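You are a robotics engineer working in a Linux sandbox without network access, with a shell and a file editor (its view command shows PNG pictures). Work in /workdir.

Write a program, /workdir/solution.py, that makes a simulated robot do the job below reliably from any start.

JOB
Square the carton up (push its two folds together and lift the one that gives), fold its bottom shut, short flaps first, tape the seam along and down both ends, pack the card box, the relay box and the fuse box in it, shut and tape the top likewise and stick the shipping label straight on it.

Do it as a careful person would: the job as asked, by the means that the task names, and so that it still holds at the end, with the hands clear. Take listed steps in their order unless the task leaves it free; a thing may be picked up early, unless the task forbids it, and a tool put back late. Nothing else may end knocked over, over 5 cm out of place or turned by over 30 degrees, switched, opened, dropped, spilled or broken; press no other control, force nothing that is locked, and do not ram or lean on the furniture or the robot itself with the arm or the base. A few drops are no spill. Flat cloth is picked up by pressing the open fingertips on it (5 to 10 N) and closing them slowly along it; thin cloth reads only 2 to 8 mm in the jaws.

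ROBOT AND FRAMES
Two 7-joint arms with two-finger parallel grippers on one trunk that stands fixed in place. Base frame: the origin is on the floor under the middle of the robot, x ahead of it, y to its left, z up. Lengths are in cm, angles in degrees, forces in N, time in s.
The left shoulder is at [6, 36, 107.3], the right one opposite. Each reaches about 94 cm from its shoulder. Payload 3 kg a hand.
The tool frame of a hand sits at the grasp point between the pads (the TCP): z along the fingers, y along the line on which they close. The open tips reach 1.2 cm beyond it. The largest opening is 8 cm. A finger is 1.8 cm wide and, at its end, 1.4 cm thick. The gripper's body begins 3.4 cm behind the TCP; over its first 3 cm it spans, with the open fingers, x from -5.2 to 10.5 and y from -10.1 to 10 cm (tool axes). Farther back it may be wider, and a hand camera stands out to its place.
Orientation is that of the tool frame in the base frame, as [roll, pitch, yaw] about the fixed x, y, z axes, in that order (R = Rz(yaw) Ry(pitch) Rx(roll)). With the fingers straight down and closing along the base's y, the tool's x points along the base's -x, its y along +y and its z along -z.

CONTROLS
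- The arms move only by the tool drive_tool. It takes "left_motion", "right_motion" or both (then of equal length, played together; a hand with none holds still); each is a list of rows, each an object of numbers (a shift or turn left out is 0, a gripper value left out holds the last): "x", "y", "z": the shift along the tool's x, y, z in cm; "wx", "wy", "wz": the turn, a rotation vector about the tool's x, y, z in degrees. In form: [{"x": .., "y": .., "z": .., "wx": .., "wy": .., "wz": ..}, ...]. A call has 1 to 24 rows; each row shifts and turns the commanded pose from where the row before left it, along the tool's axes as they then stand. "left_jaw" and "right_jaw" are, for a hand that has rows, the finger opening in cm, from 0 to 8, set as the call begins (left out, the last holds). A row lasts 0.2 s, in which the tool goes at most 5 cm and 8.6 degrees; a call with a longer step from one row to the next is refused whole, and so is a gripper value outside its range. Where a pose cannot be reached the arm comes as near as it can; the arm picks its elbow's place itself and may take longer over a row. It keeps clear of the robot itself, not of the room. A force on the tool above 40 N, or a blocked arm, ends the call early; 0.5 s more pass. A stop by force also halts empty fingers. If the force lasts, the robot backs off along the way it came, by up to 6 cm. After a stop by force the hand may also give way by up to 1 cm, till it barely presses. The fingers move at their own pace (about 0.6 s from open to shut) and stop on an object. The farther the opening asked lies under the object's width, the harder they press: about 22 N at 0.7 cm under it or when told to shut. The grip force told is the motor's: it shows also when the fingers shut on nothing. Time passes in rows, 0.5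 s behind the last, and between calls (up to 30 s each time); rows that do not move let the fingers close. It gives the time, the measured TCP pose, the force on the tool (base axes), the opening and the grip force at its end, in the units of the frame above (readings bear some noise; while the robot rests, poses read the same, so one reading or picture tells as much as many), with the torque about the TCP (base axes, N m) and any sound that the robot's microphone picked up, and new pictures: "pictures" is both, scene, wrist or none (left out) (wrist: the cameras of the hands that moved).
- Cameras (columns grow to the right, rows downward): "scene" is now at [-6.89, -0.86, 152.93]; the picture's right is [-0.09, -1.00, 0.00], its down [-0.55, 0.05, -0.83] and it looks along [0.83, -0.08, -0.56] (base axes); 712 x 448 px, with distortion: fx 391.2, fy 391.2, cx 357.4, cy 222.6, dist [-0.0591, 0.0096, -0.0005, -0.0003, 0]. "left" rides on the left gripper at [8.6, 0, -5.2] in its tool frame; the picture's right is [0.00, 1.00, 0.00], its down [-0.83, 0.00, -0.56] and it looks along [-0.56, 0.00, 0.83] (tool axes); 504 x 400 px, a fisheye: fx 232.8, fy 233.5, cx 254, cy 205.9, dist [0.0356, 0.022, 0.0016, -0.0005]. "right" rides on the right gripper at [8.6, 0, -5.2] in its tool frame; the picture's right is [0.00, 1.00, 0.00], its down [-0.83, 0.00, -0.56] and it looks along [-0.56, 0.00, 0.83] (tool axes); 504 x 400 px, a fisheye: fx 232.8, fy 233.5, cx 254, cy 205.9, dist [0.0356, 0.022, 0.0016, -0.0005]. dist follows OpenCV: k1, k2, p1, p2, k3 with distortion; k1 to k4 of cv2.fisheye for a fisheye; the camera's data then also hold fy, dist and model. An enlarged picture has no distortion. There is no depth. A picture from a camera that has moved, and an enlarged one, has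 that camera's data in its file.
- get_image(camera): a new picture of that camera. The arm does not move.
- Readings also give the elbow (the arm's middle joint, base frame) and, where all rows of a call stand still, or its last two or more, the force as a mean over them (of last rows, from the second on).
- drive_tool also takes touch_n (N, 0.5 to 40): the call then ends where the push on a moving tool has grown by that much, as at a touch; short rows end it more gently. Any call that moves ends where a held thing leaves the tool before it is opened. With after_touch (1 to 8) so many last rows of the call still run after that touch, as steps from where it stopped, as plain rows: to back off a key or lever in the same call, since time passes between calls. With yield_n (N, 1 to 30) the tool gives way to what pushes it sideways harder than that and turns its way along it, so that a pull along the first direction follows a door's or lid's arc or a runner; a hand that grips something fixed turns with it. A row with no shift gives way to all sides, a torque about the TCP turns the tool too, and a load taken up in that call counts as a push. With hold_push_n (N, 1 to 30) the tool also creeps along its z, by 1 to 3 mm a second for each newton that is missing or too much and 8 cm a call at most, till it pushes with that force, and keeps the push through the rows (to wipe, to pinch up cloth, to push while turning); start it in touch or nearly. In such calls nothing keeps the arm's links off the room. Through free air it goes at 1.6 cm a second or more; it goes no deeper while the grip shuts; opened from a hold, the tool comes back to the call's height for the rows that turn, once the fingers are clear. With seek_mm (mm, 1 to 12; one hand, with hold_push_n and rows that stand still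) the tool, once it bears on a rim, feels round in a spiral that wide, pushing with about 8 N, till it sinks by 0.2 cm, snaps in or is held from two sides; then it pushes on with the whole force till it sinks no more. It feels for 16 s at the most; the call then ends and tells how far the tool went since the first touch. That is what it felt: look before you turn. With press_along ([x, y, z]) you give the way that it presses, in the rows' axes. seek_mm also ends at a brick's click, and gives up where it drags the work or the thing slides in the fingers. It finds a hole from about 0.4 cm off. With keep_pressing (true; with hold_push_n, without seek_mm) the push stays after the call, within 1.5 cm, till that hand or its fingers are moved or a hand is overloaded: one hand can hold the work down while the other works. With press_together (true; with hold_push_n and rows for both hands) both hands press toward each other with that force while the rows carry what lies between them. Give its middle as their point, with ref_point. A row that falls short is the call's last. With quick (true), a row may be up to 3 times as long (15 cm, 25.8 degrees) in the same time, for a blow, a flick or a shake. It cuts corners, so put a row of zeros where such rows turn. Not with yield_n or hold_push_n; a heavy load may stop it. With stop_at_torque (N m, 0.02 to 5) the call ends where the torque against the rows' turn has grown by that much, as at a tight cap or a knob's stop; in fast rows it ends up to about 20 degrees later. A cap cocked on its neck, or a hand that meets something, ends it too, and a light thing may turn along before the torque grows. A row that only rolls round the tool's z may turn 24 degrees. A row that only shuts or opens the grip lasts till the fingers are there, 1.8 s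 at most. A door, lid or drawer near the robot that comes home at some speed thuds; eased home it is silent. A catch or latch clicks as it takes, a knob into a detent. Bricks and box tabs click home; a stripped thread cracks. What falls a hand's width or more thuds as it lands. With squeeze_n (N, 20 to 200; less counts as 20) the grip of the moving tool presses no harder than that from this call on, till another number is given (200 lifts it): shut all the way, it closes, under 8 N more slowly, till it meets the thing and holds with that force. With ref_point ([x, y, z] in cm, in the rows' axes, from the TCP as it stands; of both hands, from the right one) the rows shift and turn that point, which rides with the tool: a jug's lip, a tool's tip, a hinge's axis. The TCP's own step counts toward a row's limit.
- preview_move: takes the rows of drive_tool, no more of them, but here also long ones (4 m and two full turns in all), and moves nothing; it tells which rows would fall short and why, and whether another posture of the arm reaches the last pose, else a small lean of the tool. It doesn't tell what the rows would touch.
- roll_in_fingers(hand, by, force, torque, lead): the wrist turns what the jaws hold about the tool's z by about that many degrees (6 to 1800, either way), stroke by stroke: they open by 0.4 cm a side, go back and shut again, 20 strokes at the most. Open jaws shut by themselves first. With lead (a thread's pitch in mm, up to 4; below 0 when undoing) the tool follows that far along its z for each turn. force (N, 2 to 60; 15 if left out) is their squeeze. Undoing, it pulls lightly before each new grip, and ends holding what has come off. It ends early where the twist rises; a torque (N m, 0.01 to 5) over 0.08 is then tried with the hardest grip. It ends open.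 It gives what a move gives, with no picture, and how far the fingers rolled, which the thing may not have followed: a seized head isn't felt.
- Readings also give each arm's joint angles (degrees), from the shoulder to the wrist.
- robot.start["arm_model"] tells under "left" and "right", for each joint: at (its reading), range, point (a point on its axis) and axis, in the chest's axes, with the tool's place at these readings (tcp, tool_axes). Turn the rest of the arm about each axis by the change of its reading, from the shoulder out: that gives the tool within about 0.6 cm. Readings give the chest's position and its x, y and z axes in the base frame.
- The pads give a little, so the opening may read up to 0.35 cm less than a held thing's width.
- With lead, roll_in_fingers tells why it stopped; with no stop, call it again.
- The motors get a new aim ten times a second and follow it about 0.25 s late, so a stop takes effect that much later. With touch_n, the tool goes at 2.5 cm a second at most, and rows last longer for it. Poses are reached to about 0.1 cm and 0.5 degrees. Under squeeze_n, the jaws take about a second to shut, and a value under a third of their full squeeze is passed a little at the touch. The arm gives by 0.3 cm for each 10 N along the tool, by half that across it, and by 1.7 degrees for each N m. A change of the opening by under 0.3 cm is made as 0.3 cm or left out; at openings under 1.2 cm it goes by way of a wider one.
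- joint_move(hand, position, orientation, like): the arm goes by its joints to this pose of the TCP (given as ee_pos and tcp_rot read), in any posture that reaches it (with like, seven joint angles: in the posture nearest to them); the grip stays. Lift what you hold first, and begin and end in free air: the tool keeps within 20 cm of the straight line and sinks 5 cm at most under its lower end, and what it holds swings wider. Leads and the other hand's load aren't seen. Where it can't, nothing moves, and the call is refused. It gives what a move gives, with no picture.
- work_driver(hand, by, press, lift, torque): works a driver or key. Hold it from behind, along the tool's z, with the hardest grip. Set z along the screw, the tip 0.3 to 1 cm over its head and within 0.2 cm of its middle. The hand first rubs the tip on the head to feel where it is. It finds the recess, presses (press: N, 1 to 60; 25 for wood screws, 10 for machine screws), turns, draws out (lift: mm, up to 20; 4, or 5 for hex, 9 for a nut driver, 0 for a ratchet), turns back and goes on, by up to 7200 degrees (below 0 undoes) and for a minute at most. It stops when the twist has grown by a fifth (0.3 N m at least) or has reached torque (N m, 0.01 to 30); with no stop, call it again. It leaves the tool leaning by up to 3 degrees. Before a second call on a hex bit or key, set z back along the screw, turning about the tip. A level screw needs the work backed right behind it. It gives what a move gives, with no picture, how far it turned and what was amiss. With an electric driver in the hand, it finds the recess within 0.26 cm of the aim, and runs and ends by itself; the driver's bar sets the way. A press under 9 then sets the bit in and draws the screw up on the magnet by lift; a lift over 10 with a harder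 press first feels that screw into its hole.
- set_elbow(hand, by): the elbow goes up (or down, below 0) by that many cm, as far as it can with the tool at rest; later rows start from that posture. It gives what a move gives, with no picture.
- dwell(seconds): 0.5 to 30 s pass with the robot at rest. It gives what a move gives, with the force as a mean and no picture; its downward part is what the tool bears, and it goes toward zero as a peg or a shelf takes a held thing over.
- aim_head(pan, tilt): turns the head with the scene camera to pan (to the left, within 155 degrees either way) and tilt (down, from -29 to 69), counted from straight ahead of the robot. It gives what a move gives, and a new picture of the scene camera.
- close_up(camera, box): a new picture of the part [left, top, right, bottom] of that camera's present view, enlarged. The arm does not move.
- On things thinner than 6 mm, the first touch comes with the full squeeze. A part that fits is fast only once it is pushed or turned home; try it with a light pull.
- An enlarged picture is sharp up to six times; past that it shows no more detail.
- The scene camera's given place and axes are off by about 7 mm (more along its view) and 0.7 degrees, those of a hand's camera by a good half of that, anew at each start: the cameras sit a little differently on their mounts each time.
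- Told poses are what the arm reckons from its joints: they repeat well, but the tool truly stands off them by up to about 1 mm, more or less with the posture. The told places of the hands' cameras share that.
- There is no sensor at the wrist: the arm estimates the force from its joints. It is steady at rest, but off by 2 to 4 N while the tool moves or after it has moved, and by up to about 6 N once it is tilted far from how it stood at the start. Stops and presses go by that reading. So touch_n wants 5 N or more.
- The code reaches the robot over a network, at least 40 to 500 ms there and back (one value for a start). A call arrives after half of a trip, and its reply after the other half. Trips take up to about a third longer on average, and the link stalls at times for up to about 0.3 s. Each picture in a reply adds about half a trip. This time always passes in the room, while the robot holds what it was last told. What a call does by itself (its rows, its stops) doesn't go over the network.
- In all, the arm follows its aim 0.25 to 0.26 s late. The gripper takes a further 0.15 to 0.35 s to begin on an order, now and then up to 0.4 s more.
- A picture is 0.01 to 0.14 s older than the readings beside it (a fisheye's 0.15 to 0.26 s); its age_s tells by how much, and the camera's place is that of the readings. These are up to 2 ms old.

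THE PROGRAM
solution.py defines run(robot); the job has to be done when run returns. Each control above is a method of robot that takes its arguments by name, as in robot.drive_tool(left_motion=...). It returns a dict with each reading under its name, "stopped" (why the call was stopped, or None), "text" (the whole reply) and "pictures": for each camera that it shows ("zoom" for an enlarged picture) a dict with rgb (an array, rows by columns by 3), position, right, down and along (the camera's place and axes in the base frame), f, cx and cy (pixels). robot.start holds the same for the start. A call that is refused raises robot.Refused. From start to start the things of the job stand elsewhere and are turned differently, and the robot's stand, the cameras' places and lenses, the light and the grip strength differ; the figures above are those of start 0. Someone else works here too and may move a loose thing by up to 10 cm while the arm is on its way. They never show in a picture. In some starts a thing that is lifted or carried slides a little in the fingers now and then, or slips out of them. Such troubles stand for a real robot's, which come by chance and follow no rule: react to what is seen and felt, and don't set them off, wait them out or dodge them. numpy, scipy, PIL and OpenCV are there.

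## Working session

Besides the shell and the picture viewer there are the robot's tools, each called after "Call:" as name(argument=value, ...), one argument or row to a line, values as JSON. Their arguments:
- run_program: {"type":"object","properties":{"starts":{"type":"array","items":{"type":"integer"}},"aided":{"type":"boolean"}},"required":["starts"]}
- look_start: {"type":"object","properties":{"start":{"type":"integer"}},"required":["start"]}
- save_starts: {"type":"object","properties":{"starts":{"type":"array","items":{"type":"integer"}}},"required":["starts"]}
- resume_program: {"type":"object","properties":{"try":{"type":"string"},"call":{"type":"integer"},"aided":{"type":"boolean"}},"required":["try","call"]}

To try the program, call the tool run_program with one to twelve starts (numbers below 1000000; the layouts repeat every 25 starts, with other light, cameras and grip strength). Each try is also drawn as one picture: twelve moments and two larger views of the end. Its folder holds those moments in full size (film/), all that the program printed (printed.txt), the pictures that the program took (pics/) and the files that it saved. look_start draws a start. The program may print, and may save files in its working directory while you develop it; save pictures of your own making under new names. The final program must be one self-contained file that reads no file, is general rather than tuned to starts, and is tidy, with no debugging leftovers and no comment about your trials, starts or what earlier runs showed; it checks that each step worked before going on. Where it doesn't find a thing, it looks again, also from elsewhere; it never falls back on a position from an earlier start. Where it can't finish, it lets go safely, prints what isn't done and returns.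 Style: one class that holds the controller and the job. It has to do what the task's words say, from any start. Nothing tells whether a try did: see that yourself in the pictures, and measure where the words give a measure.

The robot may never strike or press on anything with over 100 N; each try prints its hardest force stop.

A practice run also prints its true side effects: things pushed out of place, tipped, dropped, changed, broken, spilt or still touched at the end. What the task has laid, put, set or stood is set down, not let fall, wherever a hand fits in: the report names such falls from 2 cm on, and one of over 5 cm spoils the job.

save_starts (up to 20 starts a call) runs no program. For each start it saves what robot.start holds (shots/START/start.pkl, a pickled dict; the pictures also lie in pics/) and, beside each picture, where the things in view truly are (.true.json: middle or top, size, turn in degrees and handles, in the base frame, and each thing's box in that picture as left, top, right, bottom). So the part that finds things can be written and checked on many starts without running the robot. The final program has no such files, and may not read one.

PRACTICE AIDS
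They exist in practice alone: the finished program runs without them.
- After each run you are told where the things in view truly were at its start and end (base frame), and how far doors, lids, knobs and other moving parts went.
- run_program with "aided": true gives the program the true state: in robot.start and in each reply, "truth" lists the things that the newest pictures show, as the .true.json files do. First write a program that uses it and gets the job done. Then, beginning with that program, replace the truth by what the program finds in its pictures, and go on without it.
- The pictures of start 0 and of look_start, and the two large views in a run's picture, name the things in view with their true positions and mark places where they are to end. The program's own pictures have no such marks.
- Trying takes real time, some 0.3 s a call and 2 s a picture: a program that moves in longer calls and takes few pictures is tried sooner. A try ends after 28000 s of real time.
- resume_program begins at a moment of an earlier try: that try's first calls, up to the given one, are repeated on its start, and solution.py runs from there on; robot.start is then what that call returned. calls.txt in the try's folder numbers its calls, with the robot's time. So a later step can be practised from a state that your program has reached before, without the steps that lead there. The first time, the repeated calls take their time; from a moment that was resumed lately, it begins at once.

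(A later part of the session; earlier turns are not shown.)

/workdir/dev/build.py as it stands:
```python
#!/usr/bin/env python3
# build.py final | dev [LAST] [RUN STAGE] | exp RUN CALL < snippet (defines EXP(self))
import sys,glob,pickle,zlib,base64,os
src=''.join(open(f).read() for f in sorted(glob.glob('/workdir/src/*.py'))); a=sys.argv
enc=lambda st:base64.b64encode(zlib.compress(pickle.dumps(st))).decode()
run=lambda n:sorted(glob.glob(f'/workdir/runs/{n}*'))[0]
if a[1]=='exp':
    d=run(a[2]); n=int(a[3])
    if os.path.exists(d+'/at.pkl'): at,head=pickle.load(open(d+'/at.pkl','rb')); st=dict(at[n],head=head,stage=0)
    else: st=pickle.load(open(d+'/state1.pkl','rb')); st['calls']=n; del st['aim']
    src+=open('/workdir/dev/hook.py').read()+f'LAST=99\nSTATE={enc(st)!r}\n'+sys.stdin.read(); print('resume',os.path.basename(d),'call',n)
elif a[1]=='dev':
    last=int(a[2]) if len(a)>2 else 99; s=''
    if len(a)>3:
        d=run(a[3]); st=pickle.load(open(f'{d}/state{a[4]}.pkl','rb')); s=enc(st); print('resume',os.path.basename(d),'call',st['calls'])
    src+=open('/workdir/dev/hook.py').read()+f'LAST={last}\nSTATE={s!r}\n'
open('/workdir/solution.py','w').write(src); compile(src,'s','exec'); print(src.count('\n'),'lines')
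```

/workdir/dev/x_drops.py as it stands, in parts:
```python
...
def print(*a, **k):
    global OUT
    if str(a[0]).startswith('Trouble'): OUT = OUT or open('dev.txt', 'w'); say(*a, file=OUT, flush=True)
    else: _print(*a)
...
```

View /workdir/pics/s.png

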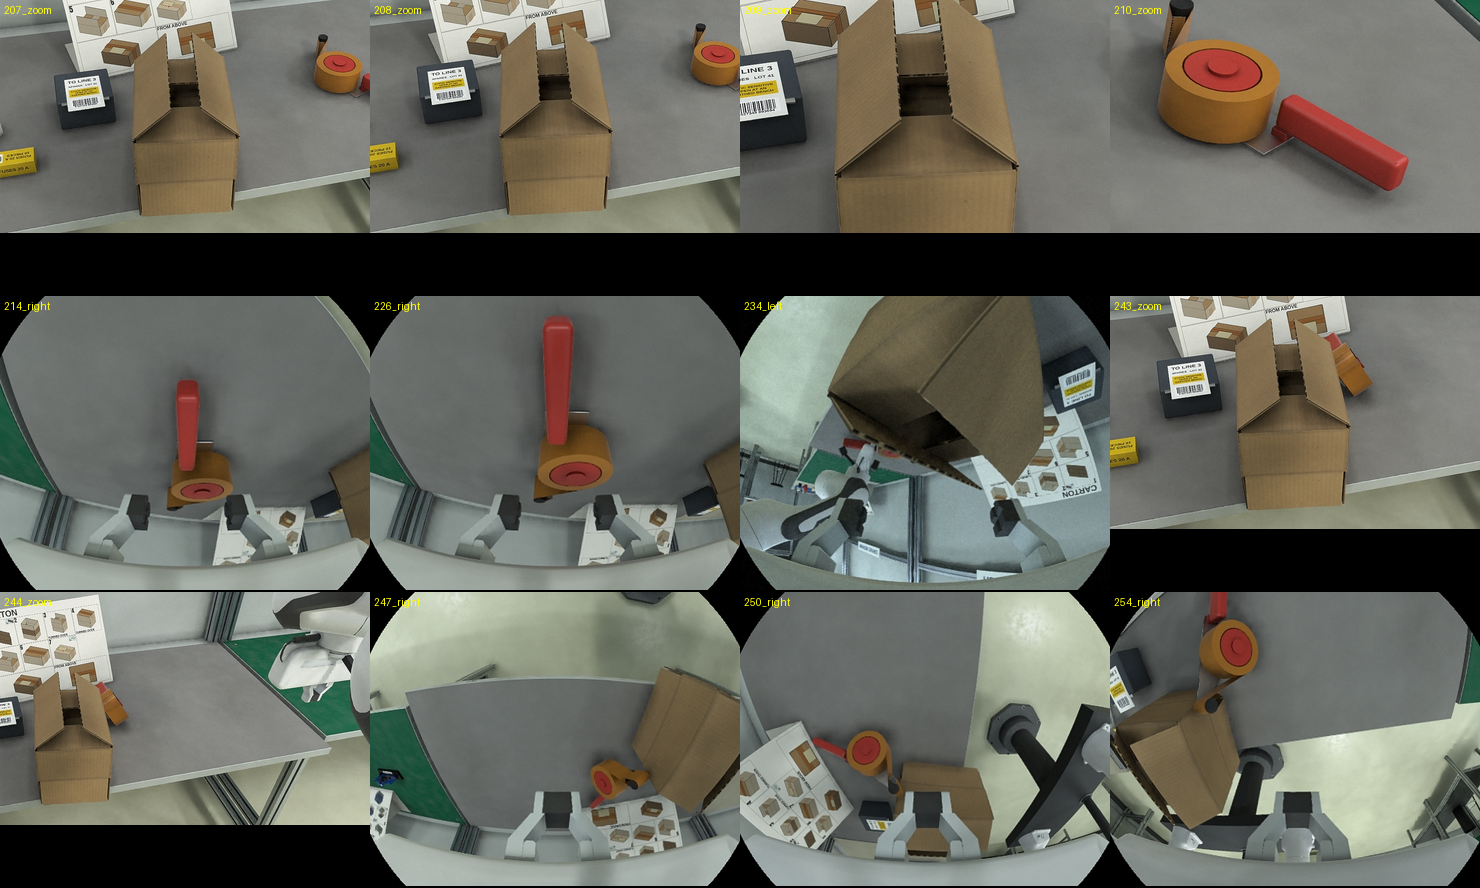

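```bash
cd /workdir && python3 dev/build.py dev 7 && echo "WATCH = True" >> solution.py
```

```text
1898 lines
```

Call:
run_program(
  starts=[116,113],
  aided=true,
)

```text
start 116: the program ran to its end; ended at 504 s after 282 calls; force stops 0; side effects: none; picture: runs/130_start116/film.png
truly, at the start (base frame, cm): carton middle [69.7, -27.0, 74.2], turned -82.0 degrees; card box middle [69.3, 1.6, 75.8], turned -50.0 degrees; carton inside top [65.3, -27.6, 82.8], turned -82.0 degrees; relay box middle [84.8, 20.2, 75.4], turned 153.0 degrees; fuse box middle [67.5, 18.3, 75.6], turned 85.0 degrees; shipping label middle [88.6, -2.7, 81.5], turned -89.0 degrees; carton left bottom flap middle [60.3, -24.8, 74.9], turned to 0.0 degrees (shut 90.0, open 0.0); carton front bottom flap middle [60.4, -28.3, 74.2], turned to 0.0 degrees (shut 90.0, open 0.0); carton back bottom flap middle [62.8, -45.2, 75.2], turned to 0.0 degrees (shut 90.0, open 0.0); carton left wall middle [69.2, -23.5, 74.9], turned to 2.0 degrees (shut 90.0, open 0.0); carton back wall middle [72.1, -43.8, 75.2], turned to 178.0 degrees (shut 90.0, open 0.0); carton left top flap middle [78.1, -22.3, 74.9], turned to 0.0 degrees (shut 90.0, open 0.0); carton front top flap middle [79.0, -25.7, 74.2], turned to 0.0 degrees (shut 90.0, open 0.0); label feeder middle [91.2, -2.7, 77.7], turned -89.0 degrees; carton back top flap middle [81.4, -42.5, 75.2], turned to 0.0 degrees (shut 90.0, open 0.0)
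truly, at the end (base frame, cm): carton middle [70.2, -11.2, 87.6], turned 169.0 degrees; card box middle [69.0, 29.6, 75.8], turned 0.0 degrees; carton inside top [68.5, -19.7, 92.1], turned 169.0 degrees; relay box middle [84.8, 20.2, 75.4], turned 153.0 degrees; fuse box middle [76.5, 13.1, 75.6], turned 90.0 degrees; shipping label middle [88.6, -2.7, 81.5], turned -89.0 degrees
truly, parts that move: carton left bottom flap turns from 90 (shut) to 0 (open) degrees: 0 at the start, 0 to 165.7 on the way, 90 at the end; carton front bottom flap turns from 90 (shut) to 0 (open) degrees: 0 at the start, 0 to 90.3 on the way, 90.3 at the end; carton back bottom flap turns from 90 (shut) to 0 (open) degrees: 0 at the start, -0.1 to 90.3 on the way, 89.8 at the end; carton left wall turns from 90 (shut) to 0 (open) degrees: 2 at the start, 2 to 133.2 on the way, 89.5 at the end; carton back wall turns from 90 (shut) to 0 (open) degrees: 178 at the start, 46.8 to 178 on the way, 90.5 at the end; carton left top flap turns from 90 (shut) to 0 (open) degrees: 0 at the start, 0 to 0 on the way, 0 at the end; carton front top flap turns from 90 (shut) to 0 (open) degrees: 0 at the start, -0.1 to 3.9 on the way, 3.9 at the end; carton back top flap turns from 90 (shut) to 0 (open) degrees: 0 at the start, -0.7 to 1.6 on the way, 1.5 at the end
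Trouble: stopped in row 9 (right hand): the held thing left the tool; the commanded pose is now the measured one
end at stage 7

start 113: the program ran to its end; ended at 482 s after 274 calls; force stops 0; side effects: none; picture: runs/130_start113/film.png
truly, at the start (base frame, cm): carton middle [72.1, -26.8, 74.2], turned -94.0 degrees; card box middle [66.4, -5.6, 75.8], turned 1.0 degrees; carton inside top [67.6, -26.5, 82.8], turned -94.0 degrees; relay box middle [69.1, 5.4, 75.4], turned 78.0 degrees; fuse box middle [66.5, 18.8, 75.6], turned -103.0 degrees; shipping label middle [86.2, -3.9, 81.5], turned -100.0 degrees; carton front bottom flap middle [62.7, -26.2, 74.2], turned to 0.0 degrees (shut 90.0, open 0.0); carton back bottom flap middle [61.5, -43.1, 75.2], turned to 0.0 degrees (shut 90.0, open 0.0); carton left bottom flap middle [63.3, -22.7, 74.9], turned to 0.0 degrees (shut 90.0, open 0.0); carton back wall middle [70.9, -43.8, 75.2], turned to 178.0 degrees (shut 90.0, open 0.0); carton left wall middle [72.3, -23.3, 74.9], turned to 2.0 degrees (shut 90.0, open 0.0); carton front top flap middle [81.4, -27.5, 74.2], turned to 0.0 degrees (shut 90.0, open 0.0); carton left top flap middle [81.3, -23.9, 74.9], turned to 0.0 degrees (shut 90.0, open 0.0); carton back top flap middle [80.2, -44.4, 75.2], turned to 0.0 degrees (shut 90.0, open 0.0); red tape gun middle [75.6, -65.8, 76.9], turned 2.0 degrees
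truly, at the end (base frame, cm): carton middle [68.6, -11.3, 87.6], turned 178.0 degrees; card box middle [78.9, 11.6, 75.8], turned -45.0 degrees; carton inside top [68.3, -20.0, 92.1], turned 178.0 degrees; relay box middle [59.5, 25.1, 75.4], turned 45.0 degrees; fuse box middle [69.9, 26.4, 75.6], turned -90.0 degrees; shipping label middle [86.4, -3.7, 81.5], turned -101.0 degrees
truly, parts that move: carton front bottom flap turns from 90 (shut) to 0 (open) degrees: 0 at the start, 0 to 90.3 on the way, 90.3 at the end; carton back bottom flap turns from 90 (shut) to 0 (open) degrees: 0 at the start, -0.1 to 90.3 on the way, 90 at the end; carton left bottom flap turns from 90 (shut) to 0 (open) degrees: 0 at the start, 0 to 164.6 on the way, 90 at the end; carton back wall turns from 90 (shut) to 0 (open) degrees: 178 at the start, 46 to 178 on the way, 91.4 at the end; carton left wall turns from 90 (shut) to 0 (open) degrees: 2 at the start, 2 to 134 on the way, 88.6 at the end; carton front top flap turns from 90 (shut) to 0 (open) degrees: 0 at the start, 0 to 2.3 on the way, 1.8 at the end; carton left top flap turns from 90 (shut) to 0 (open) degrees: 0 at the start, 0 to 0.3 on the way, 0.3 at the end; carton back top flap turns from 90 (shut) to 0 (open) degrees: 0 at the start, -0.7 to 1.5 on the way, 1.5 at the end
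end at stage 7
```

```bash
cd /workdir && grep -vE "^   (fit|search|flap)" runs/130_start116/dev.txt | cut -c1-200 | tail -22; grep -A1 -E "lay_tape" runs/130_start116/log.txt | head -24 | cut -c1-220; echo; grep -vE "^   (search|flap)" runs/130_start113/dev.txt | awk '/^== 0/{f=1} /^== 1/{f=0} f' | cut -c1-150
```

```text
== 0 find the things: call 29 t 42 real 38 bw=178 lb=0 fb=0 bb=0 rb=-0 lw=2 lt=0 ft=0 bt=0
  #37 carry:1042<shift:1059 stopped in row 2 (left hand): the force on the tool changed by as much as was asked; the commanded pose now li
  #100 square_up:1139<traced:1854 stopped in row 10 (right hand): the force on the tool changed by as much as was asked; the commanded pose now 
== 1 square the carton up: call 108 t 190 real 159 bw=105 lb=0 fb=0 bb=0 rb=-0 lw=75 rw=75 lt=0 ft=0 bt=0 rt=-0
== 2 stand it upside down: call 135 t 240 real 64 bw=90 lb=0 fb=0 bb=0 rb=-0 lw=90 rw=90 lt=0 ft=1 bt=-0 rt=-0
== 3 fold the short bottom flaps: call 152 t 271 real 31 bw=91 lb=88 fb=0 bb=0 rb=88 lw=89 rw=89 lt=0 ft=0 bt=0 rt=-0
== 4 turn the carton lengthwise: call 164 t 293 real 25 bw=89 lb=87 fb=0 bb=0 rb=88 lw=91 rw=91 lt=0 ft=0 bt=-0 rt=-0
== 5 fold the long bottom flaps: call 181 t 322 real 26 bw=90 lb=88 fb=46 bb=47 rb=88 lw=90 rw=90 lt=0 ft=1 bt=0 rt=-0
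  #208 lay_tape:1483<tape:1428 stopped in row 9 (right hand): the held thing left the tool; the commanded pose is now the measured one
   raised #208 [('traced', 1854), ('tape', 1428), ('lay_tape', 1483), ('move', 675)]
Trouble: stopped in row 9 (right hand): the held thing left the tool; the commanded pose is now the measured one
   at trouble bw=90 lb=89 fb=83 bb=83 rb=89 lw=90 rw=90 lt=0 ft=2 bt=-0 rt=-0
== 6 tape the bottom: call 282 t 503 real 280 bw=90 lb=90 fb=90 bb=90 rb=90 lw=90 rw=90 lt=0 ft=4 bt=2 rt=-0
204 d reach:729<approach:897<lay_tape:1477 l [ 61.2 -18.6 103.4] F[-0.  1.  3.] M[-0.03, 0.25, -0.1] w7.99 q[ 63  31 -21  94  21  26 -14]
207 d lay_tape:1480<tape:1428<traced:1854 l [ 60.9 -18.5  94.7] F[-0.  0. 14.] M[0.1, 0.48, -0.19] w7.97 q[ 59  38 -15  96  25  16 -18]
208 d lay_tape:1483<tape:1428<traced:1854 r [ 75.5 -58.8  90.7] F[-0. -2.  1.] M[0.17, -0.1, 0.05] w0.00 q[-37  49  18  73  18  66 -28]
      > stopped in row 9 (right hand): the held thing left the tool; the commanded pose is now the measured one
--
238 d reach:729<approach:897<lay_tape:1477 l [ 60.9 -18.1 103.4] F[ 0. -1.  4.] M[0.13, 0.46, -0.12] w7.99 q[ 63  30 -20  95  24  25 -19]
241 d lay_tape:1480<tape:1428<traced:1854 l [ 60.5 -18.   94.6] F[ 1. -0. 12.] M[0.07, 0.16, -0.2] w7.99 q[ 59  37 -14  98  28  16 -23]
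242 d lay_tape:1483<tape:1428<traced:1854 r [ 78.8 -38.3 105.4] F[-1. -5. -4.] M[0.02, 0.18, 0.11] w2.19 q[-28  38  16  83  64  76  56]
243 d lay_tape:1483<tape:1428<traced:1854 r [ 86.1 -23.8 105.7] F[-0. -4. -2.] M[-0.11, 0.22, 0.17] w2.19 q[-14  50  18  63  62  68  74]
245 d roll:1463<lay_tape:1485<tape:1428 r [ 85.6 -23.2 105.8] F[ 1. -4. -2.] M[-0.12, 0.12, 0.17] w2.19 q[-14  49  18  65  62  68  74]
246 d roll:1463<lay_tape:1489<tape:1428 r [ 85.  -23.2 105.8] F[ 6. -4. -3.] M[-0.18, -1.03, -0.07] w2.21 q[-14  48  19  67  62  68  75]
      > heard: rip
247 d roll:1463<lay_tape:1489<tape:1428 r [ 85.  -23.2 109.6] F[ 6. -4. -4.] M[-0.21, -1.02, -0.07] w2.27 q[-14  46  18  65  61  70  81]
      > heard: rip
248 d roll:1463<lay_tape:1498<tape:1428 r [ 85.  -23.2 110.4] F[ 5. -4. -4.] M[-0.2, -1.04, -0.1] w2.30 q[-14  46  18  64  61  71  82]
249 d roll:1463<lay_tape:1499<tape:1428 r [ 84.7 -23.  110.4] F[-0. -2. -3.] M[-0.11, 0.23, 0.0] w2.19 q[-14  44  19  67  62  68  76]
251 d roll:1463<lay_tape:1501<tape:1428 r [ 81.9 -22.1 113.4] F[ 0. -3. -4.] M[0.17, 0.07, 0.19] w2.19 q[-16  36  20  76  64  68  76]
252 d press:752<lay_tape:1502<tape:1428 r [ 81.9 -22.1 113.2] F[ 1. -3. -3.] M[0.04, 0.14, 0.25] w2.19 q[-16  36  20  76  64  68  76]
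253 d press:752<lay_tape:1502<tape:1428 r [ 81.9 -22.1 112.8] F[ 0. -4. -3.] M[-0.05, 0.22, 0.33] w2.19 q[-16  36  20  77  64  67  75]
254 d press:752<lay_tape:1502<tape:1428 r [ 81.9 -22.1 112.6] F[-0. -4. -3.] M[-0.01, 0.22, 0.3] w2.19 q[-16  36  20  77  64  67  75]
255 d press:752<lay_tape:1502<tape:1428 r [ 81.9 -22.1 112.3] F[ 0. -4. -1.] M[0.12, 0.18, 0.34] w2.19 q[-16  36  20  77  64  67  75]
256 d press:752<lay_tape:1502<tape:1428 r [ 81.9 -22.1 112.2] F[ 0. -4.  4.] M[0.03, 0.3, 0.32] w2.19 q[-16  37  20  77  64  67  74]
      > heard: rip
257 d press:752<lay_tape:1502<tape:1428 r [ 81.9 -22.1 112.2] F[ 0. -4.  6.] M[0.05, 0.33, 0.31] w2.19 q[-16  37  20  77  64  67  74]

== 0 find the things: call 29 t 39 real 37 bw=178 fb=0 bb=0 lb=0 rb=-0 lw=2 ft=0 lt=0 bt=0
   fit card box l [66.4 -5.6  1.4] 0.87 err [0.  0.  0.4]
   fit card box l [ 78.9  11.5 -45.2] 0.67 err [ 0.  -0.1 -0.2]
   fit relay box l [69.1  5.3 78.2] 1.00 err [ 0.  -0.1  0.2]
   fit relay box l [59.5 25.  44.9] 0.96 err [-0.  -0.1 -0.1]
   fit fuse box l [66.5 18.8 77.5] 1.00 err [-0.   0.   0.5]
   fit fuse box l [69.9 26.5 90.1] 1.00 err [-0.   0.1  0.1]
   fit carton l+r [ 72.1 -26.9  -3.9] 0.99 err [ 0.  -0.1  0.1]
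   fit carton l+r [ 69.5 -18.3 -12.4] 0.97 err [-0.  -0.1 -0.4]
   fit carton l+r [ 69.5 -18.3 -12.2] 1.00 err [-0.  -0.1 -0.2]
   fit carton l+r [ 62.7 -15.9   2.8] 1.00 err [ 0.  -0.  -0.2]
  #135 square_up:1139<traced:1854 stopped in row 9 (right hand): the force on the tool changed by as much as was asked; the commanded pose now l
   fit square_up s [ 62.7 -16.3   2.9  75.1] 1.00 
```

```bash
cd /workdir && sed -n 168,206p runs/129_start116/calls.txt | tr '\n' ';'
```

```text
168 303.7 s drive_tool;169 307.6 s joint_move;170 308.9 s drive_tool;171 311.4 s joint_move;172 311.6 s close_up;173 311.9 s close_up;174 312.2 s close_up;175 312.7 s close_up;176 313.0 s close_up;177 316.1 s joint_move;178 317.8 s drive_tool;179 319.0 s dwell;180 319.2 s get_image;181 321.2 s drive_tool;182 323.5 s drive_tool;183 325.6 s drive_tool;184 327.3 s drive_tool;185 329.4 s drive_tool;186 331.3 s drive_tool;187 333.2 s drive_tool;188 334.7 s joint_move;189 336.6 s drive_tool;190 337.8 s dwell;191 338.0 s get_image;192 339.9 s drive_tool;193 342.2 s drive_tool;194 344.3 s drive_tool;195 348.5 s joint_move;196 350.1 s drive_tool;197 351.3 s dwell;198 351.5 s get_image;199 354.3 s drive_tool;200 360.2 s drive_tool;201 362.9 s drive_tool;202 364.2 s drive_tool;203 367.8 s joint_move;204 368.7 s drive_tool;205 371.6 s joint_move;206 371.9 s close_up;
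```

```bash
cd /workdir && cat > solution.py <<'E'
def run(robot):
    print(robot.start['text'][:900])
    r = robot.close_up(camera='scene', box=[250, 40, 560, 300])
    print([(t['name'], t['centre']) for t in r['truth'] if 'gun' in t['name']])
    robot.get_image(camera='right')
E
```

```text
(no output)
```

Call:
resume_program(
  try="129_start116",
  call=200,
  aided=true,
)

```text
start 116: the program ran to its end; ended at 361 s after 2 calls; force stops 1, the hardest at 40 N; side effects: sp carton back bottom is still touched; sp carton front bottom is still touched; picture: runs/131_start116/film.png
truly, at the start (base frame, cm): carton middle [69.7, -27.0, 74.2], turned -82.0 degrees; card box middle [69.3, 1.6, 75.8], turned -50.0 degrees; carton inside top [65.3, -27.6, 82.8], turned -82.0 degrees; relay box middle [84.8, 20.2, 75.4], turned 153.0 degrees; fuse box middle [67.5, 18.3, 75.6], turned 85.0 degrees; shipping label middle [88.6, -2.7, 81.5], turned -89.0 degrees; carton left bottom flap middle [60.3, -24.8, 74.9], turned to 0.0 degrees (shut 90.0, open 0.0); carton front bottom flap middle [60.4, -28.3, 74.2], turned to 0.0 degrees (shut 90.0, open 0.0); carton back bottom flap middle [62.8, -45.2, 75.2], turned to 0.0 degrees (shut 90.0, open 0.0); carton left wall middle [69.2, -23.5, 74.9], turned to 2.0 degrees (shut 90.0, open 0.0); carton back wall middle [72.1, -43.8, 75.2], turned to 178.0 degrees (shut 90.0, open 0.0); carton left top flap middle [78.1, -22.3, 74.9], turned to 0.0 degrees (shut 90.0, open 0.0); carton front top flap middle [79.0, -25.7, 74.2], turned to 0.0 degrees (shut 90.0, open 0.0); label feeder middle [91.2, -2.7, 77.7], turned -89.0 degrees; carton back top flap middle [81.4, -42.5, 75.2],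 turned to 0.0 degrees (shut 90.0, open 0.0)
truly, at the end (base frame, cm): carton middle [69.8, -11.1, 87.6], turned 171.0 degrees; card box middle [68.9, 29.6, 75.8], turned 0.0 degrees; carton inside top [68.5, -19.6, 92.1], turned 171.0 degrees; relay box middle [84.8, 20.2, 75.4], turned 153.0 degrees; fuse box middle [76.4, 13.2, 75.6], turned 90.0 degrees; shipping label middle [88.6, -2.7, 81.5], turned -89.0 degrees; carton right bottom flap middle [60.7, -18.4, 92.4], turned to 89.4 degrees (shut 90.0, open 0.0); carton right wall middle [56.4, -17.8, 87.6], turned to 89.6 degrees (shut 90.0, open 0.0); carton back bottom flap middle [67.7, -24.0, 93.2], turned to 84.1 degrees (shut 90.0, open 0.0); carton front bottom flap middle [69.2, -15.3, 93.2], turned to 84.0 degrees (shut 90.0, open 0.0); carton back wall middle [67.1, -28.2, 87.6], turned to 90.4 degrees (shut 90.0, open 0.0); carton left bottom flap middle [76.2, -20.8, 92.4], turned to 89.4 degrees (shut 90.0, open 0.0); carton right top flap middle [56.4, -17.7, 78.7], turned to -0.0 degrees (shut 90.0, open 0.0); carton back top flap middle [67.1, -28.2, 78.3], turned to -0.4 degrees (shut 90.0, open 0.0); carton front top flap middle [69.8, -11.2, 78.3], turned to 1.5 degrees (shut 90.0, open 0.0); carton left wall middle [80.5, -21.5, 87.6], turned to 89.6 degrees (shut 90.0, open 0.0)
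truly, parts that move: carton left bottom flap turns from 90 (shut) to 0 (open) degrees: 0 at the start, 0 to 165.4 on the way, 89.4 at the end; carton front bottom flap turns from 90 (shut) to 0 (open) degrees: 0 at the start, 0 to 89.9 on the way, 84 at the end; carton back bottom flap turns from 90 (shut) to 0 (open) degrees: 0 at the start, -0.2 to 90.3 on the way, 84.1 at the end; carton left wall turns from 90 (shut) to 0 (open) degrees: 2 at the start, 2 to 133.2 on the way, 89.6 at the end; carton back wall turns from 90 (shut) to 0 (open) degrees: 178 at the start, 46.8 to 178 on the way, 90.4 at the end; carton left top flap turns from 90 (shut) to 0 (open) degrees: 0 at the start, 0 to 0 on the way, 0 at the end; carton front top flap turns from 90 (shut) to 0 (open) degrees: 0 at the start, 0 to 1.8 on the way, 1.5 at the end; carton back top flap turns from 90 (shut) to 0 (open) degrees: 0 at the start, -0.6 to 0.4 on the way, -0.4 at the end
clock: 360.2
left_ee_pos: [60.83, -18.59, 94.91]
left_tcp_rot: [179.8, 32.7, 135.1]
left_ft_force: [0.2, -0.7, 6.4]
left_moment: [-0.06, 0.09, -0.21]
left_grip_width: 7.99
left_finger_force: 0.3
left_joint angles: [59.7, 37.4, -15.5, 96.5, 24.5, 15.6, -16.6]
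left_elbow: [20.8, 15.1, 127.6]
right_ee_pos: [77.94, -38.47, 105.74]
right_tcp_rot: [147.7, -67.3, 110.7]
right_ft_force: [-0.4, -4.3, 0.2]
right_moment: [0.09, 0.15, 0.11]
right_grip_width: 2.57
right_finger_force: 0.0
right_joint angles: [-36.6, 38.9, 27.3, 84.0, 57.6, 74.1, 52.4]
right_elbow: [28.8, -48.21, 127.3]
right joints allow a turn about the tool's z of: [70.0, -300.0]
chest position: [0.01, -0.01, 107.3]
chest axes: [[1.0, 0.0001, 0.0], [-0.0001, 1.0, 0.0001], [0.0, -0.0001, 1.0]]
head pan, tilt: [-14.0, 41.9]
heard: thud
stops so far: 1, the hardest at 40 N
stopped in row 24 (right hand): the force on the tool passed it
[]
```

```bash
cd /workdir && python3 dev/build.py final && cmp solution.py runs/129_start116/solution.py && echo SAME && wc -l solution.py && python3 -c "import ast;ast.parse(open('solution.py').read());print('ok')" && ls runs | tail -20
```

```text
1766 lines
SAME
1766 solution.py
ok
128_start111
128_start13
128_start19
128_start6
128_start9
129_start112
129_start113
129_start114
129_start115
129_start116
129_start117
129_start118
129_start119
129_start120
129_start121
129_start122
129_start123
130_start113
130_start116
131_start116
```

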